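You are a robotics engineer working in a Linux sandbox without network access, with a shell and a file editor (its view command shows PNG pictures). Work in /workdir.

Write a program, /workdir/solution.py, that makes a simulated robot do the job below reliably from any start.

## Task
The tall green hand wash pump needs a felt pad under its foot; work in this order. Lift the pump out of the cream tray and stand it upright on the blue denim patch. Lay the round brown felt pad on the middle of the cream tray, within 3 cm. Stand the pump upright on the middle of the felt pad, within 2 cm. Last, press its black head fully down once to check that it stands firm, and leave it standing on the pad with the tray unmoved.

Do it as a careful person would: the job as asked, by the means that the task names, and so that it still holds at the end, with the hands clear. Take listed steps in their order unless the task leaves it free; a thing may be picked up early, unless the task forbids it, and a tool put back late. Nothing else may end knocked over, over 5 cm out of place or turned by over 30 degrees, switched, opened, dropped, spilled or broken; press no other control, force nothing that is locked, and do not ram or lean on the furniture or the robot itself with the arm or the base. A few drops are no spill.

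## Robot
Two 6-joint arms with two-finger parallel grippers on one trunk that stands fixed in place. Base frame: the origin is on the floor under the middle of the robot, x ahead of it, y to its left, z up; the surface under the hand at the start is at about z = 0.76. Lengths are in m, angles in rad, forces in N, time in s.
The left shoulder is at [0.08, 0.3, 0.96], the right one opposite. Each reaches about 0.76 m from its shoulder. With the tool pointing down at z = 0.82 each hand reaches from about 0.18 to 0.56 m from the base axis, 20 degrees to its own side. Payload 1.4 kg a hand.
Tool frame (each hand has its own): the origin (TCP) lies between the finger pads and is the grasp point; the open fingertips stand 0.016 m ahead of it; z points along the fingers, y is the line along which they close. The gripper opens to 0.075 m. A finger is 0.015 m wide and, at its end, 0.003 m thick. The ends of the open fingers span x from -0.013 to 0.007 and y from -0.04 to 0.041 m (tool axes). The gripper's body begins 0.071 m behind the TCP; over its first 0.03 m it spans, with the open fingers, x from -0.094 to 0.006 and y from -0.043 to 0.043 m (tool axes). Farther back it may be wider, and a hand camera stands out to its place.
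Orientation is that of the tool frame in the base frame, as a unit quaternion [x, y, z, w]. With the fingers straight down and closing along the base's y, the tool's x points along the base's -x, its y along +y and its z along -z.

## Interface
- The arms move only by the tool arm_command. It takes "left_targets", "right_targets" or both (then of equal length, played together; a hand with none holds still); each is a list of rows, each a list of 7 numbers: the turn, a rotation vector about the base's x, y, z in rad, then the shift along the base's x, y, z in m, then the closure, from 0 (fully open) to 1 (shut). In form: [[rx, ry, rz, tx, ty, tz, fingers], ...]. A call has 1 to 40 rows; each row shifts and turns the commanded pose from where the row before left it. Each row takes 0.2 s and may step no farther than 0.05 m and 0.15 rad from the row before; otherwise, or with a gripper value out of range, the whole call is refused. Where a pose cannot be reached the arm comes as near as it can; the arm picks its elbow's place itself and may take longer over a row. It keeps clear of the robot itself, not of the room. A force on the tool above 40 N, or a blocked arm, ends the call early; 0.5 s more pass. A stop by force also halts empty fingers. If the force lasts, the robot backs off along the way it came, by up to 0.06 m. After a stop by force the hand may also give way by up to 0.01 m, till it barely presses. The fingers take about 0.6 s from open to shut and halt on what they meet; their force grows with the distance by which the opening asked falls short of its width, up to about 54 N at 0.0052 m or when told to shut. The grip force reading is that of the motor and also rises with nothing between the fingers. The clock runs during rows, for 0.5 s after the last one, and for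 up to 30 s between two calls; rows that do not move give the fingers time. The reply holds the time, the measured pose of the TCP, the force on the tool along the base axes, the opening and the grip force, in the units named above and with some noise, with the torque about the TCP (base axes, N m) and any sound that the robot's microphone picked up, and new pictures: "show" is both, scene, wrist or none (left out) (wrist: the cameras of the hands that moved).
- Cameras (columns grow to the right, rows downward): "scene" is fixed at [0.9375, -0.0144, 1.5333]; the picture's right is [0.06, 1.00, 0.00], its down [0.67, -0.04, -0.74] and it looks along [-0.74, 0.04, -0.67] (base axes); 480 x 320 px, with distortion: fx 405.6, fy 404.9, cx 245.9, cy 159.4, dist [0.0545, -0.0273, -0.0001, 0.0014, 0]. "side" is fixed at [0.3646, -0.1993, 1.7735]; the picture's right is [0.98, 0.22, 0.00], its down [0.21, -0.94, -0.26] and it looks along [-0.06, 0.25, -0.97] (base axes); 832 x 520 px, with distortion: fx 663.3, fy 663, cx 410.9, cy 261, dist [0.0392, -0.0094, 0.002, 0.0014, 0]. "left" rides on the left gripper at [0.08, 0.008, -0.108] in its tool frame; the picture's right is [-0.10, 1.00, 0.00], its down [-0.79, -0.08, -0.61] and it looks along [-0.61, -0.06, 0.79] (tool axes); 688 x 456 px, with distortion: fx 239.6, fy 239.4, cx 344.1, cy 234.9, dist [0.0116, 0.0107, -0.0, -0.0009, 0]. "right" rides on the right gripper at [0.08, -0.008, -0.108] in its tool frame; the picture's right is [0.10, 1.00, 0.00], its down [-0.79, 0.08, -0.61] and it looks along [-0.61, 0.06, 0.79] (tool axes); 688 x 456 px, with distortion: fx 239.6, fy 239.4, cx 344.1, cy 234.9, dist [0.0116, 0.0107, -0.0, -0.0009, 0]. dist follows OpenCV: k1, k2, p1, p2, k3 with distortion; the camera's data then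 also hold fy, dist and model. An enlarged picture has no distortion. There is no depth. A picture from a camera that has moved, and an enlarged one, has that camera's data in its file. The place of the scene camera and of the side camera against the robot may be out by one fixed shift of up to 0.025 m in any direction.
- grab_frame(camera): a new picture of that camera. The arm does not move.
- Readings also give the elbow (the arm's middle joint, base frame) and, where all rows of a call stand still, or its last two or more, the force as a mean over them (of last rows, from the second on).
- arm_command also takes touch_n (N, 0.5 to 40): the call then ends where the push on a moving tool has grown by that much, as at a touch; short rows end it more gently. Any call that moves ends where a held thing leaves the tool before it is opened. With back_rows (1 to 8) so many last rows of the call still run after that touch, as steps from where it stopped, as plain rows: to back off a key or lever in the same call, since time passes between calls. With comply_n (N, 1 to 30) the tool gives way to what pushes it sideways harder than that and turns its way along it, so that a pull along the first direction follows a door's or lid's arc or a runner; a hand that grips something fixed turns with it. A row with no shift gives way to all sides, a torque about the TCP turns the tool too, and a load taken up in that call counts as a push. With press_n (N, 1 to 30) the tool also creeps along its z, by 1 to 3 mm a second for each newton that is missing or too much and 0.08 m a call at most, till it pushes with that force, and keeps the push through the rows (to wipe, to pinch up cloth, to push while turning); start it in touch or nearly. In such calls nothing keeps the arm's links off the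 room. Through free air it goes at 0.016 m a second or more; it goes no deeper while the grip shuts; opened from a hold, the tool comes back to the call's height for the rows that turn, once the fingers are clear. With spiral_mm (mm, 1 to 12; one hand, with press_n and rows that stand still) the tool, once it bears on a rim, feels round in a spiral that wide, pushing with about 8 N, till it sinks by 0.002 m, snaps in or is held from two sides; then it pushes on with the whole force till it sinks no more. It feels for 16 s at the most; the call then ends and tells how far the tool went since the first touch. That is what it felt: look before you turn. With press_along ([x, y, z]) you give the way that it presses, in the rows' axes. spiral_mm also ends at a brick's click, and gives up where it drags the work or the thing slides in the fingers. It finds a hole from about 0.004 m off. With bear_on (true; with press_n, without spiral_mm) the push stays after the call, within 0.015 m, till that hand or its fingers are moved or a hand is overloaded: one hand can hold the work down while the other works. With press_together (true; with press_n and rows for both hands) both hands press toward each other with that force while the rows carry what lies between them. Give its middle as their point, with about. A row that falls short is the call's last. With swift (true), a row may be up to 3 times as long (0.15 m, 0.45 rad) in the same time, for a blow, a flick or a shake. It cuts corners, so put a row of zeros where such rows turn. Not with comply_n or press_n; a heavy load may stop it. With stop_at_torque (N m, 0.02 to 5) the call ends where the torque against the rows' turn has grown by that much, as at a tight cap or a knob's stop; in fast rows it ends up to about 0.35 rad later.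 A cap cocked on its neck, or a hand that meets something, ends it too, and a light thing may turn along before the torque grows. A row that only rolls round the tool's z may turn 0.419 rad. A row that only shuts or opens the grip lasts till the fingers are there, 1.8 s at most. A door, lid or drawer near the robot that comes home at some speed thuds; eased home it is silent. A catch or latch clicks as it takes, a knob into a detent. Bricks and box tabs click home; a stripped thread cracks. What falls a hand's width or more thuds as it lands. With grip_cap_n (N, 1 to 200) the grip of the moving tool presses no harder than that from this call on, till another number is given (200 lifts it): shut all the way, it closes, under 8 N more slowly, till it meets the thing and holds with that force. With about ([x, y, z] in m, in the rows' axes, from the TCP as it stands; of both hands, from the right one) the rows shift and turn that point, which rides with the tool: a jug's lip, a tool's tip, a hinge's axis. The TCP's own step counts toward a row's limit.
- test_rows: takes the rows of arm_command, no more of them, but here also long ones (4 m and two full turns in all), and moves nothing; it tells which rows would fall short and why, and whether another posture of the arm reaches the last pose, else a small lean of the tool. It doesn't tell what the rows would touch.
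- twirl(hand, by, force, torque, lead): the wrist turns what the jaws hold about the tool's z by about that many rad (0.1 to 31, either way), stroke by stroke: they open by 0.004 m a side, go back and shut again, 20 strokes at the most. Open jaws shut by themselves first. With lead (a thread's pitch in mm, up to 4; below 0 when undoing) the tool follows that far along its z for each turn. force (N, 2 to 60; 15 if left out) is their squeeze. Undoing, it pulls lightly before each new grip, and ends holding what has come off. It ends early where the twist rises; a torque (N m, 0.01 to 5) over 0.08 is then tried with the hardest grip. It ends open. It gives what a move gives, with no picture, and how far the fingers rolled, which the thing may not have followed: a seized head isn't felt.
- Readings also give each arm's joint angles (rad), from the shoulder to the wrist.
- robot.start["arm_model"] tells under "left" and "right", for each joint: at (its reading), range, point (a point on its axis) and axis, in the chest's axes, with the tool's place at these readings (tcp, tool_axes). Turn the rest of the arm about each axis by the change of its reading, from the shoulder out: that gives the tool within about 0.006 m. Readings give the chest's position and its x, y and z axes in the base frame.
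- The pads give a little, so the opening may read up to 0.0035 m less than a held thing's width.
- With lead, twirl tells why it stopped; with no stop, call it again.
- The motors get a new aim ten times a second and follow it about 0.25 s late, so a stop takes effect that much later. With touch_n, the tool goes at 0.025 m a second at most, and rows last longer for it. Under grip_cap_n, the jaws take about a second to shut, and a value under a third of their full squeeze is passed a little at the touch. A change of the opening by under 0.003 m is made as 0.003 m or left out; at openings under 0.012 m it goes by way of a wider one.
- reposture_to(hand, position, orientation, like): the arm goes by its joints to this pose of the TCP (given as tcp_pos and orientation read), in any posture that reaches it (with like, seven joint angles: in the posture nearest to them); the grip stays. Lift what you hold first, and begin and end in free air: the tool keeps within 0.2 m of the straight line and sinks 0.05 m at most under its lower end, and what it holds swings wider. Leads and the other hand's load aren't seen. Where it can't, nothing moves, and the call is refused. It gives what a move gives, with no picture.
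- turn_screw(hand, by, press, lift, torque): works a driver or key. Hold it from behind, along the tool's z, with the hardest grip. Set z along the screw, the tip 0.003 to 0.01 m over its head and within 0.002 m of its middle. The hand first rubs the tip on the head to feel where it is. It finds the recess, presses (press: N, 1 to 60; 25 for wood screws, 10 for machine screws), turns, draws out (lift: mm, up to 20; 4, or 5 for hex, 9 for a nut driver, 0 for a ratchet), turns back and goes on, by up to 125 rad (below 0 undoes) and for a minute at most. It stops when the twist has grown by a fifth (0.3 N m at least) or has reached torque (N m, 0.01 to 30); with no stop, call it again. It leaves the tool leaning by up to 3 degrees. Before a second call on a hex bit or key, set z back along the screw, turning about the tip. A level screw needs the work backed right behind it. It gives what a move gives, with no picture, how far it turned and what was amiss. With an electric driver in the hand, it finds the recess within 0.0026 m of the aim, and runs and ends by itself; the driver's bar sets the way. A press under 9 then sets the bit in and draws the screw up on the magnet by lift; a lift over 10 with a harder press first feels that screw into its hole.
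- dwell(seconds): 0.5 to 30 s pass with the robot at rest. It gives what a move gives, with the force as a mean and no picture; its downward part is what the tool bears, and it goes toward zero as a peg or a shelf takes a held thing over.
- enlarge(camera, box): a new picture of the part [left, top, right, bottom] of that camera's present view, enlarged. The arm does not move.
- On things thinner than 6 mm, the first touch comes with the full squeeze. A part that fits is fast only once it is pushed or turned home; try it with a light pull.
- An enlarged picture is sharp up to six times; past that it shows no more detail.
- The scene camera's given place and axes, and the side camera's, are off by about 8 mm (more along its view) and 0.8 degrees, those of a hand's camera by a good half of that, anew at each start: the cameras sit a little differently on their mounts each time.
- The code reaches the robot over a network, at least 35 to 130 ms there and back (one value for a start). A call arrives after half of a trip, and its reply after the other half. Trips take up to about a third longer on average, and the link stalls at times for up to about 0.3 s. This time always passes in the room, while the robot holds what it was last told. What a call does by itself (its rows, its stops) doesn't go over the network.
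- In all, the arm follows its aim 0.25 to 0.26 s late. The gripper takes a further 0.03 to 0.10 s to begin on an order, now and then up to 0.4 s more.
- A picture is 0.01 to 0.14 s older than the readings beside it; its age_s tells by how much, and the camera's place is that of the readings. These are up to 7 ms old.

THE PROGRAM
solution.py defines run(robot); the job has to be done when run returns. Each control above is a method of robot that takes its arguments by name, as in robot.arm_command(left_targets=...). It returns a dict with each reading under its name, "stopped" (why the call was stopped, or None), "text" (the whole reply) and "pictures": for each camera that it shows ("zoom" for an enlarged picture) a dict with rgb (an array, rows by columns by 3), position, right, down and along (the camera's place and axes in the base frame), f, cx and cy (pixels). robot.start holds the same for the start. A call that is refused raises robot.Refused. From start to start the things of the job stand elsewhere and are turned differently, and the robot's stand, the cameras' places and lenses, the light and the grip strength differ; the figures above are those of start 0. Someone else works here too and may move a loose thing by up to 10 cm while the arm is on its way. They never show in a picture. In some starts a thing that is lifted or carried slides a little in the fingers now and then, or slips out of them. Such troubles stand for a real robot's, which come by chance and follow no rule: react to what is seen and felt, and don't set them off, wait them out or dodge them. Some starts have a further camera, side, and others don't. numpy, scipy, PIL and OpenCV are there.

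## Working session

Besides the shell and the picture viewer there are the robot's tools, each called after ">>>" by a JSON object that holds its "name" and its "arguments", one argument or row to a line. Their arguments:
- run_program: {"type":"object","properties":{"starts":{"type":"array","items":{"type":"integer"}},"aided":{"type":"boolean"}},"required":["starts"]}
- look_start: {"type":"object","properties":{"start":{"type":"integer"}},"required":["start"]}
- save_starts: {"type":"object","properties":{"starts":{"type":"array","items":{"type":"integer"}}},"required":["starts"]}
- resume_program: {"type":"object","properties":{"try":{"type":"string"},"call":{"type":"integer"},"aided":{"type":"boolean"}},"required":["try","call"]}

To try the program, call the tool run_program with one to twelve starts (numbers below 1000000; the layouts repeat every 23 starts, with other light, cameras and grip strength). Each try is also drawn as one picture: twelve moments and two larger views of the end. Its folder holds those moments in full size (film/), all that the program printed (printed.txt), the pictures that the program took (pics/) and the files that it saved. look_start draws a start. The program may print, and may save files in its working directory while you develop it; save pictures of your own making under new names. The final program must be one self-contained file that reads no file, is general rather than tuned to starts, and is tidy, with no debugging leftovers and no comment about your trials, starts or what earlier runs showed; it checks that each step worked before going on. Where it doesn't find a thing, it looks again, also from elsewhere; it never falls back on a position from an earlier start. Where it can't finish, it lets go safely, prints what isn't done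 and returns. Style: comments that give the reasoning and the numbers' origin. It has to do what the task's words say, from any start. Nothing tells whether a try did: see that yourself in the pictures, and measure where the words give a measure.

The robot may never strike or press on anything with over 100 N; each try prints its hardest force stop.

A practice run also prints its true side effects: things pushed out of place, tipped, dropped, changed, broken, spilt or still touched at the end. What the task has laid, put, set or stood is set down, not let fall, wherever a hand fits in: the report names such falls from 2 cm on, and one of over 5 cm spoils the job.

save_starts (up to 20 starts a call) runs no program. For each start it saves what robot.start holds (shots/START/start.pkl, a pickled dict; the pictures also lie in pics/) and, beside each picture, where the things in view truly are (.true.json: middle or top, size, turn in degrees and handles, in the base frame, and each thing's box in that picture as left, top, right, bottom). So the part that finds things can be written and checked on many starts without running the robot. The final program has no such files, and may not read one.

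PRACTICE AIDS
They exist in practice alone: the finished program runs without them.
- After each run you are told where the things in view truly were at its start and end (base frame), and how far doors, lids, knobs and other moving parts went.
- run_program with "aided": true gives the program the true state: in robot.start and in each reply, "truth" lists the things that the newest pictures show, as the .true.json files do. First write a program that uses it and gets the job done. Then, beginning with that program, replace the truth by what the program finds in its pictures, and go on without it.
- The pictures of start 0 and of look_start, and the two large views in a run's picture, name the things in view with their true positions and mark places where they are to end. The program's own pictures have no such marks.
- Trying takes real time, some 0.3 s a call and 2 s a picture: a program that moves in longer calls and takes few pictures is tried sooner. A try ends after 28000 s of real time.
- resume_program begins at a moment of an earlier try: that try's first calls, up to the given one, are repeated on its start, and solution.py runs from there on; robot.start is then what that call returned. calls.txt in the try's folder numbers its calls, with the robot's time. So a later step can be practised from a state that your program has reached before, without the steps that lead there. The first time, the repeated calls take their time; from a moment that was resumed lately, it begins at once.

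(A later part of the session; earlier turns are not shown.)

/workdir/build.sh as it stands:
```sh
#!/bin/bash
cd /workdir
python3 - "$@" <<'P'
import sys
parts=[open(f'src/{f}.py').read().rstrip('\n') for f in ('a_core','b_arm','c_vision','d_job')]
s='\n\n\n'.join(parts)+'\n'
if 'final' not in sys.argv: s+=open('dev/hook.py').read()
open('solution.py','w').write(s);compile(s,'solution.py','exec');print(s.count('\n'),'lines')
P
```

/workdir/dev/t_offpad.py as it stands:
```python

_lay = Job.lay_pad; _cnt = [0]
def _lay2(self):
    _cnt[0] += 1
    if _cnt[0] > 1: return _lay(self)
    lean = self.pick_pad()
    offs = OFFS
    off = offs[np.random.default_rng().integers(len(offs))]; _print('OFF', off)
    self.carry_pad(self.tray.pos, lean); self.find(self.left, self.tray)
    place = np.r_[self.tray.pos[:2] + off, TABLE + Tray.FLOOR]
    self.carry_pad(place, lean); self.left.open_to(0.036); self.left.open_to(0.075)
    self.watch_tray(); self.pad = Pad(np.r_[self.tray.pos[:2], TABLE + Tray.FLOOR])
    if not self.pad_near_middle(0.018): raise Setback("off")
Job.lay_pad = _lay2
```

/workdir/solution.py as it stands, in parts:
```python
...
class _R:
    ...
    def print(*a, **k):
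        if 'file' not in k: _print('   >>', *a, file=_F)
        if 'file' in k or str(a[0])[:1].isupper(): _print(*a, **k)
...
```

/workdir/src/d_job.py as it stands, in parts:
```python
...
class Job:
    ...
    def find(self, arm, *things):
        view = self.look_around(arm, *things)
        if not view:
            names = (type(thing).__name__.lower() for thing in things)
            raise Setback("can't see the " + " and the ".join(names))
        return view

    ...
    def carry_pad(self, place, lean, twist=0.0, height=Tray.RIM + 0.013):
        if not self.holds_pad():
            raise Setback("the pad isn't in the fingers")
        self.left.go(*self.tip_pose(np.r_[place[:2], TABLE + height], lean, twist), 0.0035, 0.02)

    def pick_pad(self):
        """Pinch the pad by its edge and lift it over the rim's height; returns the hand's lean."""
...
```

>>> {"name": "run_program", "arguments": {
  "starts": [1,14,19],
  "aided": true
}}

```text
start 1: the program ran to its end; ended at 265 s after 228 calls; force stops 0; side effects: none; picture: runs/029_start1/film.png
truly, at the start (base frame, m): hand wash pump middle [0.535, 0.05, 0.84], turned 90.0 degrees; denim patch middle [0.532, -0.218, 0.763], its own corners [[0.619, -0.27, 0.763], [0.605, -0.153, 0.765], [0.448, -0.168, 0.763], [0.462, -0.285, 0.763]], 100% lying open; felt pad middle [0.481, 0.289, 0.762], turned -124.0 degrees; guest tray middle [0.535, 0.05, 0.777], turned 90.0 degrees; hand wash pump head middle [0.542, 0.05, 0.939], slid to -0.0 (shut 0.0, open 0.013); red wool cake middle [0.506, 0.4, 0.79], turned -90.0 degrees; sewing machine sew key middle [0.686, -0.398, 0.925], slid to -0.0 (shut 0.0, open 0.002); wool winder crank middle [0.579, 0.56, 0.829], turned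 to 0.0 degrees (shut 0.0, open 180.0); sewing machine needle bar middle [0.714, -0.398, 0.88], slid to 0.0003 (shut 0.0, open 0.015); sewing machine foot lifter middle [0.726, -0.353, 0.943], turned to 40.0 degrees (shut 0.0, open 40.0); sewing machine presser foot middle [0.728, -0.398, 0.852], slid to 0.016 (shut 0.0, open 0.016); wool winder spindle middle [0.636, 0.56, 0.873], turned to 0.0 degrees (shut 0.0, open 90.0); sewing machine middle [0.726, -0.53, 0.899], turned -90.0 degrees; white bobbin middle [0.786, -0.22, 0.766], turned 90.0 degrees; blue thread spool middle [0.766, -0.14, 0.781], turned 90.0 degrees; brass thimble middle [0.726, -0.06, 0.771], turned 90.0 degrees
truly, at the end (base frame, m): hand wash pump middle [0.524, 0.057, 0.844], turned 117.0 degrees; denim patch middle [0.532, -0.218, 0.763], its own corners [[0.619, -0.27, 0.763], [0.605, -0.153, 0.765], [0.448, -0.168, 0.763], [0.462, -0.285, 0.763]], 100% lying open; felt pad middle [0.527, 0.056, 0.766], turned -145.0 degrees; guest tray middle [0.535, 0.05, 0.777], turned 90.0 degrees; hand wash pump head middle [0.53, 0.061, 0.943], slid to -0.0 (shut 0.0, open 0.013); red wool cake middle [0.506, 0.4, 0.79], turned -90.0 degrees; button press lever middle [0.729, 0.098, 1.082], turned to 0.0 degrees (shut 0.0, open 66.0); brass thimble middle [0.726, -0.06, 0.771], turned 90.0 degrees; button press ram middle [0.801, 0.129, 0.937], slid to 0.0 (shut 0.0, open 0.076); blue thread spool middle [0.766, -0.14, 0.781], turned 90.0 degrees
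truly, parts that move: hand wash pump head slides from 0 (shut) to 13 (open) mm: -0 at the start, -0 to 13 on the way, -0 at the end; sewing machine sew key slides from 0 (shut) to 2 (open) mm: -0 at the start, -0 to -0 on the way, -0 at the end; wool winder crank turns from 0 (shut) to 180 (open) degrees: 0 at the start, 0 to 0 on the way, 0 at the end; sewing machine needle bar slides from 0 (shut) to 15 (open) mm: 0.3 at the start, 0.3 to 0.3 on the way, 0.3 at the end; sewing machine foot lifter turns from 0 (shut) to 40 (open) degrees: 40 at the start, 40 to 40 on the way, 40 at the end; sewing machine presser foot slides from 0 (shut) to 16 (open) mm: 16 at the start, 16 to 16 on the way, 16 at the end; wool winder spindle turns from 0 (shut) to 90 (open) degrees: 0 at the start, 0 to 0 on the way, 0 at the end; button press lever turns from 0 (shut) to 66 (open) degrees: 0 at the start, 0 to 0 on the way, 0 at the end
Setback: the right arm was stopped: stopped in row 10 (right hand): the held thing left the tool; the commanded pose is now the measured one.
Setback: the pad isn't where it was.
Finished.
calls 228 pics 67 time 264.9

start 14: the program ran to its end; ended at 197 s after 173 calls; force stops 0; side effects: none; picture: runs/029_start14/film.png
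truly, at the start (base frame, m): hand wash pump middle [0.485, 0.05, 0.84], turned 90.0 degrees; denim patch middle [0.482, -0.218, 0.763], its own corners [[0.569, -0.27, 0.763], [0.555, -0.153, 0.765], [0.398, -0.168, 0.763], [0.412, -0.285, 0.763]], 100% lying open; felt pad middle [0.462, 0.214, 0.762], turned -153.0 degrees; guest tray middle [0.485, 0.05, 0.777], turned 90.0 degrees; hand wash pump head middle [0.492, 0.05, 0.939], slid to -0.0 (shut 0.0, open 0.013); red wool cake middle [0.456, 0.4, 0.79], turned -90.0 degrees; sewing machine sew key middle [0.636, -0.398, 0.925], slid to -0.0 (shut 0.0, open 0.002); sewing machine foot lifter middle [0.676, -0.353, 0.943], turned to 40.0 degrees (shut 0.0, open 40.0); wool winder crank middle [0.529, 0.56, 0.829], turned to 0.0 degrees (shut 0.0, open 180.0); sewing machine presser foot middle [0.678, -0.398, 0.852], slid to 0.016 (shut 0.0, open 0.016); wool winder spindle middle [0.586, 0.56, 0.873], turned to 0.0 degrees (shut 0.0, open 90.0); white bobbin middle [0.736, -0.22, 0.766], turned 90.0 degrees; blue thread spool middle [0.716, -0.14, 0.781], turned 90.0 degrees; sewing machine middle [0.676, -0.53, 0.899], turned -90.0 degrees; brass thimble middle [0.676, -0.06, 0.771], turned 90.0 degrees; button press ram middle [0.751, 0.129, 0.937], slid to 0.0 (shut 0.0, open 0.076)
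truly, at the end (base frame, m): hand wash pump middle [0.478, 0.053, 0.844], turned 91.0 degrees; denim patch middle [0.482, -0.218, 0.763], its own corners [[0.569, -0.27, 0.763], [0.555, -0.153, 0.765], [0.398, -0.168, 0.763], [0.412, -0.285, 0.763]], 100% lying open; felt pad middle [0.479, 0.051, 0.766], turned -112.0 degrees; guest tray middle [0.485, 0.05, 0.777], turned 90.0 degrees; hand wash pump head middle [0.484, 0.053, 0.943], slid to -0.0 (shut 0.0, open 0.013); red wool cake middle [0.456, 0.4, 0.79], turned -90.0 degrees; button press lever middle [0.679, 0.098, 1.082], turned to 0.0 degrees (shut 0.0, open 66.0); brass thimble middle [0.676, -0.06, 0.771], turned 90.0 degrees; blue thread spool middle [0.716, -0.14, 0.781], turned 90.0 degrees; button press ram middle [0.751, 0.129, 0.937], slid to 0.0 (shut 0.0, open 0.076); sewing machine foot lifter middle [0.676, -0.353, 0.943], turned to 40.0 degrees (shut 0.0, open 40.0)
truly, parts that move: hand wash pump head slides from 0 (shut) to 13 (open) mm: -0 at the start, -0 to 13 on the way, -0 at the end; sewing machine sew key slides from 0 (shut) to 2 (open) mm: -0 at the start, -0 to -0 on the way, -0 at the end; sewing machine foot lifter turns from 0 (shut) to 40 (open) degrees: 40 at the start, 40 to 40 on the way, 40 at the end; wool winder crank turns from 0 (shut) to 180 (open) degrees: 0 at the start, 0 to 0 on the way, 0 at the end; sewing machine presser foot slides from 0 (shut) to 16 (open) mm: 16 at the start, 16 to 16 on the way, 16 at the end; wool winder spindle turns from 0 (shut) to 90 (open) degrees: 0 at the start, 0 to 0 on the way, 0 at the end; button press ram slides from 0 (shut) to 76 (open) mm: 0 at the start, 0 to 0 on the way, 0 at the end; button press lever turns from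 0 (shut) to 66 (open) degrees: 0 at the start, 0 to 0 on the way, 0 at the end
Setback: the pad isn't where it was.
Finished.
calls 173 pics 55 time 196.7

start 19: the program ran to its end; ended at 275 s after 230 calls; force stops 0; side effects: none; picture: runs/029_start19/film.png
truly, at the start (base frame, m): hand wash pump middle [0.485, 0.1, 0.84], turned 90.0 degrees; denim patch middle [0.482, -0.168, 0.763], its own corners [[0.569, -0.22, 0.763], [0.555, -0.103, 0.765], [0.398, -0.118, 0.763], [0.412, -0.235, 0.763]], 100% lying open; felt pad middle [0.503, 0.332, 0.762], turned 138.0 degrees; guest tray middle [0.485, 0.1, 0.777], turned 90.0 degrees; hand wash pump head middle [0.492, 0.1, 0.939], slid to -0.0 (shut 0.0, open 0.013); red wool cake middle [0.456, 0.45, 0.79], turned -90.0 degrees; wool winder crank middle [0.529, 0.61, 0.829], turned to 0.0 degrees (shut 0.0, open 180.0); sewing machine middle [0.676, -0.48, 0.899], turned -90.0 degrees; wool winder spindle middle [0.586, 0.61, 0.873], turned to 0.0 degrees (shut 0.0, open 90.0); white thread spool middle [0.676, -0.49, 1.049], turned 90.0 degrees; button press lever middle [0.679, 0.148, 1.082], turned to 0.0 degrees (shut 0.0, open 66.0); button press ram middle [0.751, 0.179, 0.937], slid to 0.0 (shut 0.0, open 0.076); white bobbin middle [0.736, -0.17, 0.766], turned 90.0 degrees; sewing machine switch middle [0.618, -0.62, 0.85], turned to -7.0 degrees (shut -7.0, open 7.0); blue thread spool middle [0.716, -0.09, 0.781], turned 90.0 degrees; bare steel bobbin middle [0.786, -0.21, 0.766], turned 90.0 degrees
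truly, at the end (base frame, m): hand wash pump middle [0.485, 0.102, 0.844], turned 97.0 degrees; denim patch middle [0.482, -0.168, 0.763], its own corners [[0.569, -0.22, 0.763], [0.555, -0.103, 0.765], [0.398, -0.118, 0.763], [0.412, -0.235, 0.763]], 100% lying open; felt pad middle [0.484, 0.104, 0.766], turned -171.0 degrees; guest tray middle [0.485, 0.1, 0.777], turned 90.0 degrees; hand wash pump head middle [0.491, 0.103, 0.943], slid to -0.0 (shut 0.0, open 0.013); red wool cake middle [0.456, 0.45, 0.79], turned -90.0 degrees; button press lever middle [0.679, 0.148, 1.082], turned to 0.0 degrees (shut 0.0, open 66.0); brass thimble middle [0.676, -0.01, 0.771], turned 90.0 degrees; blue thread spool middle [0.716, -0.09, 0.781], turned 90.0 degrees; sewing machine foot lifter middle [0.676, -0.303, 0.943], turned to 40.0 degrees (shut 0.0, open 40.0); sewing machine sew key middle [0.636, -0.348, 0.925], slid to -0.0 (shut 0.0, open 0.002); button press ram middle [0.751, 0.179, 0.937], slid to 0.0 (shut 0.0, open 0.076)
truly, parts that move: hand wash pump head slides from 0 (shut) to 13 (open) mm: -0 at the start, -0 to 13 on the way, -0 at the end; wool winder crank turns from 0 (shut) to 180 (open) degrees: 0 at the start, 0 to 0 on the way, 0 at the end; wool winder spindle turns from 0 (shut) to 90 (open) degrees: 0 at the start, 0 to 0 on the way, 0 at the end; button press lever turns from 0 (shut) to 66 (open) degrees: 0 at the start, 0 to 0 on the way, 0 at the end; button press ram slides from 0 (shut) to 76 (open) mm: 0 at the start, 0 to 0 on the way, 0 at the end; sewing machine switch turns from -7 (shut) to 7 (open) degrees: -7 at the start, -7 to -7 on the way, -7 at the end; sewing machine foot lifter turns from 0 (shut) to 40 (open) degrees: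 40 at the start, 40 to 40 on the way, 40 at the end; sewing machine presser foot slides from 0 (shut) to 16 (open) mm: 16 at the start, 16 to 16 on the way, 16 at the end
OFF (0.03, 0.137)
Setback: off.
Finished.
calls 230 pics 64 time 274.9
```

```bash
cd /workdir && F='s/foot \[[^]]*\] tilt \[[^]]*\]\/[0-9]* //; s/denim.*//; s/dtcp.*//; s/ err .*F / F /'; for s in 1 14; do echo "### $s"; awk '/== pick_pad/{f=1} f' runs/029_start$s/trace.txt | awk '/== pump_to_pad/{exit} {print}' | grep -E "roomiest \[|PIC left|l grip 1|Setback|STOP|draw_pad" | sed "$F" | cut -c1-90 | head -14; done; echo "### 19"; awk '/Setback: off/{f=1} f' runs/029_start19/trace.txt | awk '/== carry_pad/{exit} {print}' | grep -vE "^== (find|look|tray|free|room)|locate Tray" | sed "$F" | cut -c1-110
python3 - <<'P'
p='/workdir/dev/t_offpad.py';s=open(p).read()
s=s.replace("""    _cnt[0] += 1
    if _cnt[0] > 1: return _lay(self)
    lean = self.pick_pad()
""","""    if _cnt[0] > 0: return _lay(self)
    lean = self.pick_pad(); _cnt[0] += 1
""").replace("self.carry_pad(self.tray.pos, lean); self.find(self.left, self.tray)\n","self.carry_pad(self.tray.pos, lean)\n")
open(p,'w').write(s)
P
```

```text
### 1
70 PIC left pad [481 289 762] tray [535  50] 
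   >> roomiest [25.  0.]
73 PIC left pad [481 289 762] tray [535  50] 
75 PIC left pad [572 308 762] tray [535  50] 
   >> Setback: the pad isn't where it was.
79 PIC left pad [572 308 762] tray [535  50] 
   >> roomiest [25.  0.]
82 PIC left pad [572 308 762] tray [535  50] 
85 PIC left pad [572 308 762] tray [535  50] 
92 l grip 1.00 w 25.2 11.7 at [561.5 311.9 780.6]
98 PIC left pad [527  53 805] tray [535  50] 
118 PIC left pad [524  54 766] tray [535  50] 
### 14
46 PIC left pad [462 214 762] tray [485  50] 
   >> roomiest [ 25. -20.]
49 PIC left pad [462 214 762] tray [485  50] 
53 PIC left pad [532 209 762] tray [485  50] 
   >> Setback: the pad isn't where it was.
57 PIC left pad [532 209 762] tray [485  50] 
   >> roomiest [ 25. -60.]
60 PIC left pad [532 209 762] tray [485  50] 
63 PIC left pad [532 209 762] tray [485  50] 
70 l grip 1.00 w 26.6 13.9 at [534.1 215.9 779.9]
75 PIC left pad [478  51 806] tray [485  50] 
88 PIC left pad [477  50 766] tray [485  50] 
### 19
   >> Setback: off.
80 l mv [ 0.   0.  19.3] at [329.7 172.7 984.8] F [ 0.2 -0.4 -2.9] w 74.9
81 l grip 0.00 w 74.9 0.1 at [329.7 172.7 984.9]
== lay_pad
== pick_pad
82 l mv [ 62.6  78.9 -14.9] at [392.8 252.7 969.3] F [-3.7  0.4 -1.4] w 74.9
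83 PIC left pad [512 235 762] tray [485 100] 
     locate Pad NOT FOUND moved [0. 0. 0.] 
84 l mv [-49.1   6.3  -1.1] at [344.4 259.  971.7] F [ 2.7 -2.2  1.3] w 74.9
85 PIC left pad [512 235 762] tray [485 100] 
     locate Pad NOT FOUND moved [0. 0. 0.] 
86 l mv [ -10.7 -122.1   -1.9] at [332.7 135.5 968.4] F [-2.9  0.8 -1.5] w 74.9
87 PIC left pad [512 235 762] tray [485 100] 
     locate Pad 0.94/30 [516.5 232.8 764. ] tilt [ 0. -0.] moved [ 5.5 -1.6 -0. ] 
== draw_pad_clear
88 l grip 1.00 w 0.0 0.0 at [334.  134.8 967. ]
== reach_pad
   >> roomiest [ 35. -20.]
89 l mv [ 170.4  108.4 -118.1] at [502.9 244.6 850.2] F [-5.3 -0.3  0.4] w 0.0
90 PIC left pad [512 235 762] tray [485 100] 
     locate Pad 0.72/23 [516.8 237.4 760. ] tilt [ 0. -0.] moved [ 6.6  2.3 -0. ] 
91 l mv [  7.2   0.8 -55.9] at [516.6 244.7 800.2] F [-4.4  0.   1.7] w 0.0
92 l mv [-5.7  0.8 -3.4] at [504.4 246.5 791.1] F [-0.1 -0.6 -0.6] w 0.0
93 l mv [ 6.5 -1.   5.7] at [513.  245.1 797.1] F [-2.5 -0.4 -0.7] w 0.0
94 PIC left pad [512 235 762] tray [485 100] 
     locate Pad 0.78/25 [517.9 236.  760. ] tilt [0. 0.] moved [ 1.1 -1.4  0. ] 
95 l mv [ -1.4  -1.1 -12. ] at [511.1 243.7 787.6] F [-1.6 -0.2  1.3] w 0.0
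96 l mv [ 0.  0. -2.] at [510.6 243.7 785.4] F [-0.9 -0.1  2. ] w 0.0
97 l mv [ 0.  0. -2.] at [510.8 243.5 783.6] F [0.2 0.  0.6] w 0.0
98 l mv [ 0.  0. -2.] at [511.3 243.3 782.1] F [0.  0.5 1.5] w 0.0
99 l mv [ 0.  0. -2.] at [511.3 243.3 780.9] F [ 1.  -0.4  2.4] w 0.0
100 l mv [ 0.  0. -2.] at [512.4 243.3 781.2] F [-0.2 -0.7  3.4] w 0.0
101 l mv [0. 0. 0.] at [512.3 243.9 781. ] F [-0.5 -0.1  3.2] w 0.0
102 l mv [0. 0. 0.] at [512.2 243.4 780.7] F [-3.   0.3  5.1] w 0.0
103 l mv [0. 0. 0.] at [512.2 243.2 780.6] F [-2.1  0.9  4.5] w 0.0
104 l mv [ 0.2 35.   0. ] at [512.7 269.3 780.5] F [-4.3 -2.8  3.9] w 0.0
105 l mv [0. 0. 0.] at [513.1 270.4 781. ] F [-4.1 -1.1  1.8] w 0.0
106 l mv [0.  0.  2.5] at [511.3 277.3 780.3] F [ 0.4 -0.1  0.3] w 0.0
107 l mv [0.  0.  3.2] at [510.5 277.4 780.3] F [ 1.4  0.5 -2.8] w 0.0
108 l mv [0.  0.  3.2] at [509.9 277.5 783.3] F [ 0.7 -0.9 -2. ] w 0.0
109 l mv [0. 0. 1.] at [509.5 277.6 783.6] F [ 0.4 -0.8 -1.7] w 0.0
110 l mv [ 0.  0. 50.] at [509.7 279.  832.9] F [ 0.1  0.7 -3. ] w 0.0
111 l grip 0.00 w 74.9 0.2 at [509.8 279.  833. ]
112 l mv [-110.7  -26.4  137. ] at [399.3 252.8 971.6] F [-0.1  1.2 -2. ] w 74.9
113 PIC left pad [515 254 762] tray [485 100] 
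     locate Pad 1.00/32 [523.6 256.9 760. ] tilt [0. 0.] moved [ 5.7 20.9 -0. ] 
114 l grip 0.41 w 44.1 0.0 at [399.5 251.9 975.8]
== reach_pad
   >> roomiest [ 25. -80.]
115 l mv [ 119.6    7.6 -130. ] at [520.  259.3 846.3] F [-6.3 -0.8  0.3] w 44.1
116 PIC left pad [515 254 762] tray [485 100] 
     locate Pad 0.97/31 [518.4 254.1 760. ] tilt [0. 0.] moved [-0.9 -1.5  0. ] 
117 l mv [ -2.8  -1.3 -52.6] at [518.4 257.8 793.8] F [-2.1 -0.1  1.8] w 44.1
118 PIC left pad [515 254 762] tray [485 100] 
     locate Pad 1.00/32 [518.6 252.1 760. ] tilt [0. 0.] moved [ 0.2 -1.9 -0. ] 
119 l mv [ -0.3  -1.4 -12.2] at [518.5 257.1 779.8] F [-4.2  0.5  1.1] w 44.1
120 l mv [ 0.  0. -2.] at [518.3 256.9 779.3] F [-1.8  0.3  2.4] w 44.1
121 l mv [0. 0. 0.] at [518.5 256.8 779.1] F [-3.  -0.1  2.4] w 44.1
122 l mv [0. 0. 0.] at [518.3 256.4 779. ] F [-4.6  0.4  2.1] w 44.1
123 l mv [0. 0. 0.] at [518.6 256.3 779.3] F [-0.2  0.   3. ] w 44.1
124 l grip 1.00 w 26.1 12.9 at [520.6 256.5 779.4]
```

```bash
cd /workdir && ./build.sh && cat dev/t_offpad.py >> solution.py && echo "OFFS=[(0,0.136),(-0.03,0.135),(-0.046,0.03),(-0.02,0.102),(0.052,0.0),(0,0.125)]" >> solution.py && cd /tmp/imp && python3 -c "import runpy; print(runpy.run_path('/workdir/solution.py')['run'])"
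```

```text
1333 lines
<function run at 0x7f6994aa5260>
```

>>> {"name": "run_program", "arguments": {
  "starts": [1,14,0,4,12,20],
  "aided": true
}}

```text
start 1: the program ran to its end; ended at 239 s after 198 calls; force stops 0; side effects: none; picture: runs/030_start1/film.png
truly, at the start (base frame, m): hand wash pump middle [0.535, 0.05, 0.84], turned 90.0 degrees; denim patch middle [0.532, -0.218, 0.763], its own corners [[0.619, -0.27, 0.763], [0.605, -0.153, 0.765], [0.448, -0.168, 0.763], [0.462, -0.285, 0.763]], 100% lying open; felt pad middle [0.481, 0.289, 0.762], turned -124.0 degrees; guest tray middle [0.535, 0.05, 0.777], turned 90.0 degrees; hand wash pump head middle [0.542, 0.05, 0.939], slid to -0.0 (shut 0.0, open 0.013); red wool cake middle [0.506, 0.4, 0.79], turned -90.0 degrees; sewing machine sew key middle [0.686, -0.398, 0.925], slid to -0.0 (shut 0.0, open 0.002); wool winder crank middle [0.579, 0.56, 0.829], turned to 0.0 degrees (shut 0.0, open 180.0); sewing machine needle bar middle [0.714, -0.398, 0.88], slid to 0.0003 (shut 0.0, open 0.015); sewing machine foot lifter middle [0.726, -0.353, 0.943], turned to 40.0 degrees (shut 0.0, open 40.0); sewing machine presser foot middle [0.728, -0.398, 0.852], slid to 0.016 (shut 0.0, open 0.016); wool winder spindle middle [0.636, 0.56, 0.873], turned to 0.0 degrees (shut 0.0, open 90.0); sewing machine middle [0.726, -0.53, 0.899], turned -90.0 degrees; white bobbin middle [0.786, -0.22, 0.766], turned 90.0 degrees; blue thread spool middle [0.766, -0.14, 0.781], turned 90.0 degrees; brass thimble middle [0.726, -0.06, 0.771], turned 90.0 degrees
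truly, at the end (base frame, m): hand wash pump middle [0.532, 0.055, 0.844], turned 92.0 degrees; denim patch middle [0.532, -0.218, 0.763], its own corners [[0.619, -0.27, 0.763], [0.605, -0.153, 0.765], [0.448, -0.168, 0.763], [0.462, -0.285, 0.763]], 100% lying open; felt pad middle [0.534, 0.054, 0.766], turned -146.0 degrees; guest tray middle [0.536, 0.045, 0.777], turned 89.0 degrees; hand wash pump head middle [0.539, 0.056, 0.943], slid to -0.0 (shut 0.0, open 0.013); red wool cake middle [0.506, 0.4, 0.79], turned -90.0 degrees; button press lever middle [0.729, 0.098, 1.082], turned to 0.0 degrees (shut 0.0, open 66.0); brass thimble middle [0.726, -0.06, 0.771], turned 90.0 degrees; button press ram middle [0.801, 0.129, 0.937], slid to 0.0 (shut 0.0, open 0.076); blue thread spool middle [0.766, -0.14, 0.781], turned 90.0 degrees
truly, parts that move: hand wash pump head slides from 0 (shut) to 13 (open) mm: -0 at the start, -0 to 13 on the way, -0 at the end; sewing machine sew key slides from 0 (shut) to 2 (open) mm: -0 at the start, -0 to -0 on the way, -0 at the end; wool winder crank turns from 0 (shut) to 180 (open) degrees: 0 at the start, 0 to 0 on the way, 0 at the end; sewing machine needle bar slides from 0 (shut) to 15 (open) mm: 0.3 at the start, 0.3 to 0.3 on the way, 0.3 at the end; sewing machine foot lifter turns from 0 (shut) to 40 (open) degrees: 40 at the start, 40 to 40 on the way, 40 at the end; sewing machine presser foot slides from 0 (shut) to 16 (open) mm: 16 at the start, 16 to 16 on the way, 16 at the end; wool winder spindle turns from 0 (shut) to 90 (open) degrees: 0 at the start, 0 to 0 on the way, 0 at the end; button press lever turns from 0 (shut) to 66 (open) degrees: 0 at the start, 0 to 0 on the way, 0 at the end
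OFF (0.052, 0.0)
Setback: off.
Finished.
calls 198 pics 56 time 238.5

start 14: the program ran to its end; ended at 269 s after 227 calls; force stops 0; side effects: felt pad tipped; picture: runs/030_start14/film.png
truly, at the start (base frame, m): hand wash pump middle [0.485, 0.05, 0.84], turned 90.0 degrees; denim patch middle [0.482, -0.218, 0.763], its own corners [[0.569, -0.27, 0.763], [0.555, -0.153, 0.765], [0.398, -0.168, 0.763], [0.412, -0.285, 0.763]], 100% lying open; felt pad middle [0.462, 0.214, 0.762], turned -153.0 degrees; guest tray middle [0.485, 0.05, 0.777], turned 90.0 degrees; hand wash pump head middle [0.492, 0.05, 0.939], slid to -0.0 (shut 0.0, open 0.013); red wool cake middle [0.456, 0.4, 0.79], turned -90.0 degrees; sewing machine sew key middle [0.636, -0.398, 0.925], slid to -0.0 (shut 0.0, open 0.002); sewing machine foot lifter middle [0.676, -0.353, 0.943], turned to 40.0 degrees (shut 0.0, open 40.0); wool winder crank middle [0.529, 0.56, 0.829], turned to 0.0 degrees (shut 0.0, open 180.0); sewing machine presser foot middle [0.678, -0.398, 0.852], slid to 0.016 (shut 0.0, open 0.016); wool winder spindle middle [0.586, 0.56, 0.873], turned to 0.0 degrees (shut 0.0, open 90.0); white bobbin middle [0.736, -0.22, 0.766], turned 90.0 degrees; blue thread spool middle [0.716, -0.14, 0.781], turned 90.0 degrees; sewing machine middle [0.676, -0.53, 0.899], turned -90.0 degrees; brass thimble middle [0.676, -0.06, 0.771], turned 90.0 degrees; button press ram middle [0.751, 0.129, 0.937], slid to 0.0 (shut 0.0, open 0.076)
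truly, at the end (base frame, m): hand wash pump middle [0.48, 0.058, 0.844], turned 91.0 degrees; denim patch middle [0.482, -0.218, 0.763], its own corners [[0.569, -0.27, 0.763], [0.555, -0.153, 0.765], [0.398, -0.168, 0.763], [0.412, -0.285, 0.763]], 100% lying open; felt pad middle [0.481, 0.055, 0.766], turned 118.0 degrees; guest tray middle [0.485, 0.05, 0.777], turned 90.0 degrees; hand wash pump head middle [0.487, 0.058, 0.943], slid to -0.0 (shut 0.0, open 0.013); red wool cake middle [0.456, 0.4, 0.79], turned -90.0 degrees; button press lever middle [0.679, 0.098, 1.082], turned to 0.0 degrees (shut 0.0, open 66.0); brass thimble middle [0.676, -0.06, 0.771], turned 90.0 degrees; blue thread spool middle [0.716, -0.14, 0.781], turned 90.0 degrees; button press ram middle [0.751, 0.129, 0.937], slid to 0.0 (shut 0.0, open 0.076); sewing machine foot lifter middle [0.676, -0.353, 0.943], turned to 40.0 degrees (shut 0.0, open 40.0)
truly, parts that move: hand wash pump head slides from 0 (shut) to 13 (open) mm: -0 at the start, -0 to 13 on the way, -0 at the end; sewing machine sew key slides from 0 (shut) to 2 (open) mm: -0 at the start, -0 to -0 on the way, -0 at the end; sewing machine foot lifter turns from 0 (shut) to 40 (open) degrees: 40 at the start, 40 to 40 on the way, 40 at the end; wool winder crank turns from 0 (shut) to 180 (open) degrees: 0 at the start, 0 to 0 on the way, 0 at the end; sewing machine presser foot slides from 0 (shut) to 16 (open) mm: 16 at the start, 16 to 16 on the way, 16 at the end; wool winder spindle turns from 0 (shut) to 90 (open) degrees: 0 at the start, 0 to 0 on the way, 0 at the end; button press ram slides from 0 (shut) to 76 (open) mm: 0 at the start, 0 to 0 on the way, 0 at the end; button press lever turns from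 0 (shut) to 66 (open) degrees: 0 at the start, 0 to 0 on the way, 0 at the end
OFF (0, 0.125)
Setback: off.
Finished.
calls 227 pics 59 time 268.2

start 0: the program ran to its end; ended at 243 s after 209 calls; force stops 0; side effects: none; picture: runs/030_start0/film.png
truly, at the start (base frame, m): hand wash pump middle [0.435, 0.05, 0.84], turned 90.0 degrees; denim patch middle [0.432, -0.218, 0.763], its own corners [[0.519, -0.27, 0.763], [0.505, -0.153, 0.765], [0.348, -0.168, 0.763], [0.362, -0.285, 0.763]], 100% lying open; felt pad middle [0.432, 0.267, 0.762], turned -151.0 degrees; guest tray middle [0.435, 0.05, 0.777], turned 90.0 degrees; hand wash pump head middle [0.442, 0.05, 0.939], slid to -0.0 (shut 0.0, open 0.013); red wool cake middle [0.406, 0.4, 0.79], turned -90.0 degrees; sewing machine sew key middle [0.586, -0.398, 0.925], slid to -0.0 (shut 0.0, open 0.002); sewing machine foot lifter middle [0.626, -0.353, 0.943], turned to 40.0 degrees (shut 0.0, open 40.0); wool winder crank middle [0.479, 0.56, 0.829], turned to 0.0 degrees (shut 0.0, open 180.0); wool winder spindle middle [0.536, 0.56, 0.873], turned to 0.0 degrees (shut 0.0, open 90.0); white bobbin middle [0.686, -0.22, 0.766], turned 90.0 degrees; blue thread spool middle [0.666, -0.14, 0.781], turned 90.0 degrees; sewing machine middle [0.626, -0.53, 0.899], turned -90.0 degrees; button press ram middle [0.701, 0.129, 0.937], slid to 0.0 (shut 0.0, open 0.076); brass thimble middle [0.626, -0.06, 0.771], turned 90.0 degrees; bare steel bobbin middle [0.736, -0.26, 0.766], turned 90.0 degrees
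truly, at the end (base frame, m): hand wash pump middle [0.436, 0.059, 0.844], turned 91.0 degrees; denim patch middle [0.432, -0.218, 0.763], its own corners [[0.519, -0.27, 0.763], [0.505, -0.153, 0.765], [0.348, -0.168, 0.763], [0.362, -0.285, 0.763]], 100% lying open; felt pad middle [0.44, 0.056, 0.766], turned -177.0 degrees; guest tray middle [0.435, 0.05, 0.777], turned 90.0 degrees; hand wash pump head middle [0.442, 0.059, 0.943], slid to -0.0 (shut 0.0, open 0.013); red wool cake middle [0.406, 0.4, 0.79], turned -90.0 degrees; button press lever middle [0.629, 0.098, 1.082], turned to 0.0 degrees (shut 0.0, open 66.0); brass thimble middle [0.626, -0.06, 0.771], turned 90.0 degrees; blue thread spool middle [0.666, -0.14, 0.781], turned 90.0 degrees; sewing machine foot lifter middle [0.626, -0.353, 0.943], turned to 40.0 degrees (shut 0.0, open 40.0); button press ram middle [0.701, 0.129, 0.937], slid to 0.0 (shut 0.0, open 0.076); sewing machine sew key middle [0.586, -0.398, 0.925], slid to -0.0 (shut 0.0, open 0.002)
truly, parts that move: hand wash pump head slides from 0 (shut) to 13 (open) mm: -0 at the start, -0 to 13 on the way, -0 at the end; sewing machine sew key slides from 0 (shut) to 2 (open) mm: -0 at the start, -0 to -0 on the way, -0 at the end; sewing machine foot lifter turns from 0 (shut) to 40 (open) degrees: 40 at the start, 40 to 40 on the way, 40 at the end; wool winder crank turns from 0 (shut) to 180 (open) degrees: 0 at the start, 0 to 0 on the way, 0 at the end; wool winder spindle turns from 0 (shut) to 90 (open) degrees: 0 at the start, 0 to 0 on the way, 0 at the end; button press ram slides from 0 (shut) to 76 (open) mm: 0 at the start, 0 to 0 on the way, 0 at the end; button press lever turns from 0 (shut) to 66 (open) degrees: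 0 at the start, 0 to 0 on the way, 0 at the end; bobbin winder switch turns from -7 (shut) to 7 (open) degrees: -7 at the start, -7 to -7 on the way, -7 at the end
OFF (0, 0.136)
Setback: off.
Finished.
calls 209 pics 60 time 242.7

start 4: the program ran to its end; ended at 233 s after 201 calls; force stops 0; side effects: none; picture: runs/030_start4/film.png
truly, at the start (base frame, m): hand wash pump middle [0.485, 0.05, 0.84], turned 90.0 degrees; denim patch middle [0.482, -0.218, 0.763], its own corners [[0.569, -0.27, 0.763], [0.555, -0.153, 0.765], [0.398, -0.168, 0.763], [0.412, -0.285, 0.763]], 100% lying open; felt pad middle [0.467, 0.201, 0.762], turned 74.0 degrees; guest tray middle [0.485, 0.05, 0.777], turned 90.0 degrees; hand wash pump head middle [0.492, 0.05, 0.939], slid to -0.0 (shut 0.0, open 0.013); red wool cake middle [0.456, 0.4, 0.79], turned -90.0 degrees; sewing machine sew key middle [0.636, -0.398, 0.925], slid to -0.0 (shut 0.0, open 0.002); sewing machine needle bar middle [0.664, -0.398, 0.88], slid to 0.0003 (shut 0.0, open 0.015); sewing machine foot lifter middle [0.676, -0.353, 0.943], turned to 40.0 degrees (shut 0.0, open 40.0); sewing machine presser foot middle [0.678, -0.398, 0.852], slid to 0.016 (shut 0.0, open 0.016); wool winder crank middle [0.529, 0.56, 0.829], turned to 0.0 degrees (shut 0.0, open 180.0); wool winder spindle middle [0.586, 0.56, 0.873], turned to 0.0 degrees (shut 0.0, open 90.0); white bobbin middle [0.736, -0.22, 0.766], turned 90.0 degrees; blue thread spool middle [0.716, -0.14, 0.781], turned 90.0 degrees; sewing machine middle [0.676, -0.53, 0.899], turned -90.0 degrees; brass thimble middle [0.676, -0.06, 0.771], turned 90.0 degrees
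truly, at the end (base frame, m): hand wash pump middle [0.577, 0.075, 0.844], turned 86.0 degrees; denim patch middle [0.482, -0.218, 0.763], its own corners [[0.569, -0.27, 0.763], [0.555, -0.153, 0.765], [0.398, -0.168, 0.763], [0.412, -0.285, 0.763]], 100% lying open; felt pad middle [0.581, 0.074, 0.766], turned 137.0 degrees; guest tray middle [0.578, 0.066, 0.777], turned 89.0 degrees; hand wash pump head middle [0.584, 0.075, 0.943], slid to -0.0 (shut 0.0, open 0.013); button press lever middle [0.679, 0.098, 1.082], turned to 0.0 degrees (shut 0.0, open 66.0); red wool cake middle [0.456, 0.4, 0.79], turned -90.0 degrees; brass thimble middle [0.676, -0.06, 0.771], turned 90.0 degrees; button press ram middle [0.751, 0.129, 0.937], slid to 0.0 (shut 0.0, open 0.076); blue thread spool middle [0.716, -0.14, 0.781], turned 90.0 degrees; sewing machine foot lifter middle [0.676, -0.353, 0.943], turned to 40.0 degrees (shut 0.0, open 40.0); white bobbin middle [0.736, -0.22, 0.766], turned 90.0 degrees; sewing machine sew key middle [0.636, -0.398, 0.925], slid to -0.0 (shut 0.0, open 0.002); sewing machine needle bar middle [0.664, -0.398, 0.88], slid to 0.0003 (shut 0.0, open 0.015)
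truly, parts that move: hand wash pump head slides from 0 (shut) to 13 (open) mm: -0 at the start, -0 to 13 on the way, -0 at the end; sewing machine sew key slides from 0 (shut) to 2 (open) mm: -0 at the start, -0 to -0 on the way, -0 at the end; sewing machine needle bar slides from 0 (shut) to 15 (open) mm: 0.3 at the start, 0.3 to 0.3 on the way, 0.3 at the end; sewing machine foot lifter turns from 0 (shut) to 40 (open) degrees: 40 at the start, 40 to 40 on the way, 40 at the end; sewing machine presser foot slides from 0 (shut) to 16 (open) mm: 16 at the start, 16 to 16 on the way, 16 at the end; wool winder crank turns from 0 (shut) to 180 (open) degrees: 0 at the start, 0 to 0 on the way, 0 at the end; wool winder spindle turns from 0 (shut) to 90 (open) degrees: 0 at the start, 0 to 0 on the way, 0 at the end; button press lever turns from 0 (shut) to 66 (open) degrees: 0 at the start, 0 to 0 on the way, 0 at the end
OFF (0, 0.136)
Setback: off.
Finished.
calls 201 pics 57 time 232.8

start 12: the program ran to its end; ended at 255 s after 212 calls; force stops 0; side effects: none; picture: runs/030_start12/film.png
truly, at the start (base frame, m): hand wash pump middle [0.485, 0.05, 0.84], turned 90.0 degrees; denim patch middle [0.482, -0.218, 0.763], its own corners [[0.569, -0.27, 0.763], [0.555, -0.153, 0.765], [0.398, -0.168, 0.763], [0.412, -0.285, 0.763]], 100% lying open; felt pad middle [0.525, 0.229, 0.762], turned -15.0 degrees; guest tray middle [0.485, 0.05, 0.777], turned 90.0 degrees; hand wash pump head middle [0.492, 0.05, 0.939], slid to -0.0 (shut 0.0, open 0.013); red wool cake middle [0.456, 0.4, 0.79], turned -90.0 degrees; sewing machine sew key middle [0.636, -0.398, 0.925], slid to -0.0 (shut 0.0, open 0.002); sewing machine foot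 lifter middle [0.676, -0.353, 0.943], turned to 40.0 degrees (shut 0.0, open 40.0); wool winder crank middle [0.529, 0.56, 0.829], turned to 0.0 degrees (shut 0.0, open 180.0); sewing machine presser foot middle [0.678, -0.398, 0.852], slid to 0.016 (shut 0.0, open 0.016); wool winder spindle middle [0.586, 0.56, 0.873], turned to 0.0 degrees (shut 0.0, open 90.0); white bobbin middle [0.736, -0.22, 0.766], turned 90.0 degrees; blue thread spool middle [0.716, -0.14, 0.781], turned 90.0 degrees; sewing machine middle [0.676, -0.53, 0.899], turned -90.0 degrees; brass thimble middle [0.676, -0.06, 0.771], turned 90.0 degrees; button press ram middle [0.751, 0.129, 0.937], slid to 0.0 (shut 0.0, open 0.076)
truly, at the end (base frame, m): hand wash pump middle [0.482, 0.052, 0.844], turned 90.0 degrees; denim patch middle [0.482, -0.218, 0.763], its own corners [[0.569, -0.27, 0.763], [0.555, -0.153, 0.765], [0.398, -0.168, 0.763], [0.412, -0.285, 0.763]], 100% lying open; felt pad middle [0.48, 0.054, 0.766], turned -25.0 degrees; guest tray middle [0.48, 0.048, 0.777], turned 90.0 degrees; hand wash pump head middle [0.49, 0.051, 0.943], slid to -0.0 (shut 0.0, open 0.013); red wool cake middle [0.456, 0.4, 0.79], turned -90.0 degrees; button press lever middle [0.679, 0.098, 1.082], turned to 0.0 degrees (shut 0.0, open 66.0); brass thimble middle [0.676, -0.06, 0.771], turned 90.0 degrees; blue thread spool middle [0.716, -0.14, 0.781], turned 90.0 degrees; button press ram middle [0.751, 0.129, 0.937], slid to 0.0 (shut 0.0, open 0.076); sewing machine foot lifter middle [0.676, -0.353, 0.943], turned to 40.0 degrees (shut 0.0, open 40.0)
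truly, parts that move: hand wash pump head slides from 0 (shut) to 13 (open) mm: -0 at the start, -0 to 13 on the way, -0 at the end; sewing machine sew key slides from 0 (shut) to 2 (open) mm: -0 at the start, -0 to -0 on the way, -0 at the end; sewing machine foot lifter turns from 0 (shut) to 40 (open) degrees: 40 at the start, 40 to 40 on the way, 40 at the end; wool winder crank turns from 0 (shut) to 180 (open) degrees: 0 at the start, 0 to 0 on the way, 0 at the end; sewing machine presser foot slides from 0 (shut) to 16 (open) mm: 16 at the start, 16 to 16 on the way, 16 at the end; wool winder spindle turns from 0 (shut) to 90 (open) degrees: 0 at the start, 0 to 0 on the way, 0 at the end; button press ram slides from 0 (shut) to 76 (open) mm: 0 at the start, 0 to 0 on the way, 0 at the end; button press lever turns from 0 (shut) to 66 (open) degrees: 0 at the start, 0 to 0 on the way, 0 at the end
OFF (0.052, 0.0)
Setback: off.
Finished.
calls 212 pics 60 time 254.6

start 20: the program ran to its end; ended at 403 s after 320 calls; force stops 0; side effects: none; picture: runs/030_start20/film.png
truly, at the start (base frame, m): hand wash pump middle [0.485, 0.05, 0.84], turned 90.0 degrees; denim patch middle [0.482, -0.218, 0.763], its own corners [[0.569, -0.27, 0.763], [0.555, -0.153, 0.765], [0.398, -0.168, 0.763], [0.412, -0.285, 0.763]], 100% lying open; felt pad middle [0.422, 0.261, 0.762], turned -99.0 degrees; guest tray middle [0.485, 0.05, 0.777], turned 90.0 degrees; hand wash pump head middle [0.492, 0.05, 0.939], slid to -0.0 (shut 0.0, open 0.013); red wool cake middle [0.456, 0.4, 0.79], turned -90.0 degrees; sewing machine sew key middle [0.636, -0.398, 0.925], slid to -0.0 (shut 0.0, open 0.002); sewing machine foot lifter middle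 [0.676, -0.353, 0.943], turned to 40.0 degrees (shut 0.0, open 40.0); wool winder crank middle [0.529, 0.56, 0.829], turned to 0.0 degrees (shut 0.0, open 180.0); wool winder spindle middle [0.586, 0.56, 0.873], turned to 0.0 degrees (shut 0.0, open 90.0); white bobbin middle [0.736, -0.22, 0.766], turned 90.0 degrees; blue thread spool middle [0.716, -0.14, 0.781], turned 90.0 degrees; sewing machine middle [0.676, -0.53, 0.899], turned -90.0 degrees; brass thimble middle [0.676, -0.06, 0.771], turned 90.0 degrees; button press lever middle [0.679, 0.098, 1.082], turned to 0.0 degrees (shut 0.0, open 66.0); button press ram middle [0.751, 0.129, 0.937], slid to 0.0 (shut 0.0, open 0.076)
truly, at the end (base frame, m): hand wash pump middle [0.49, 0.032, 0.844], turned 88.0 degrees; denim patch middle [0.482, -0.218, 0.763], its own corners [[0.569, -0.27, 0.763], [0.555, -0.153, 0.765], [0.398, -0.168, 0.763], [0.412, -0.285, 0.763]], 100% lying open; felt pad middle [0.489, 0.028, 0.766], turned -11.0 degrees; guest tray middle [0.49, 0.03, 0.777], turned 90.0 degrees; hand wash pump head middle [0.497, 0.032, 0.943], slid to -0.0 (shut 0.0, open 0.013); red wool cake middle [0.456, 0.4, 0.79], turned -90.0 degrees; button press lever middle [0.679, 0.098, 1.082], turned to 0.0 degrees (shut 0.0, open 66.0); brass thimble middle [0.676, -0.06, 0.771], turned 90.0 degrees; button press ram middle [0.751, 0.129, 0.937], slid to 0.0 (shut 0.0, open 0.076); blue thread spool middle [0.716, -0.14, 0.781], turned 90.0 degrees; sewing machine foot lifter middle [0.676, -0.353, 0.943], turned to 40.0 degrees (shut 0.0, open 40.0); sewing machine sew key middle [0.636, -0.398, 0.925], slid to -0.0 (shut 0.0, open 0.002)
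truly, parts that move: hand wash pump head slides from 0 (shut) to 13 (open) mm: -0 at the start, -0 to 13 on the way, -0 at the end; sewing machine sew key slides from 0 (shut) to 2 (open) mm: -0 at the start, -0 to -0 on the way, -0 at the end; sewing machine foot lifter turns from 0 (shut) to 40 (open) degrees: 40 at the start, 40 to 40 on the way, 40 at the end; wool winder crank turns from 0 (shut) to 180 (open) degrees: 0 at the start, 0 to 0 on the way, 0 at the end; wool winder spindle turns from 0 (shut) to 90 (open) degrees: 0 at the start, 0 to 0 on the way, 0 at the end; button press lever turns from 0 (shut) to 66 (open) degrees: 0 at the start, 0 to 0 on the way, 0 at the end; button press ram slides from 0 (shut) to 76 (open) mm: 0 at the start, 0 to 0 on the way, 0 at the end; sewing machine switch turns from -7 (shut) to 7 (open) degrees: -7 at the start, -7 to -7 on the way, -7 at the end
Setback: the pad isn't where it was.
OFF (-0.02, 0.102)
Setback: off.
Finished.
calls 320 pics 87 time 402.2
```

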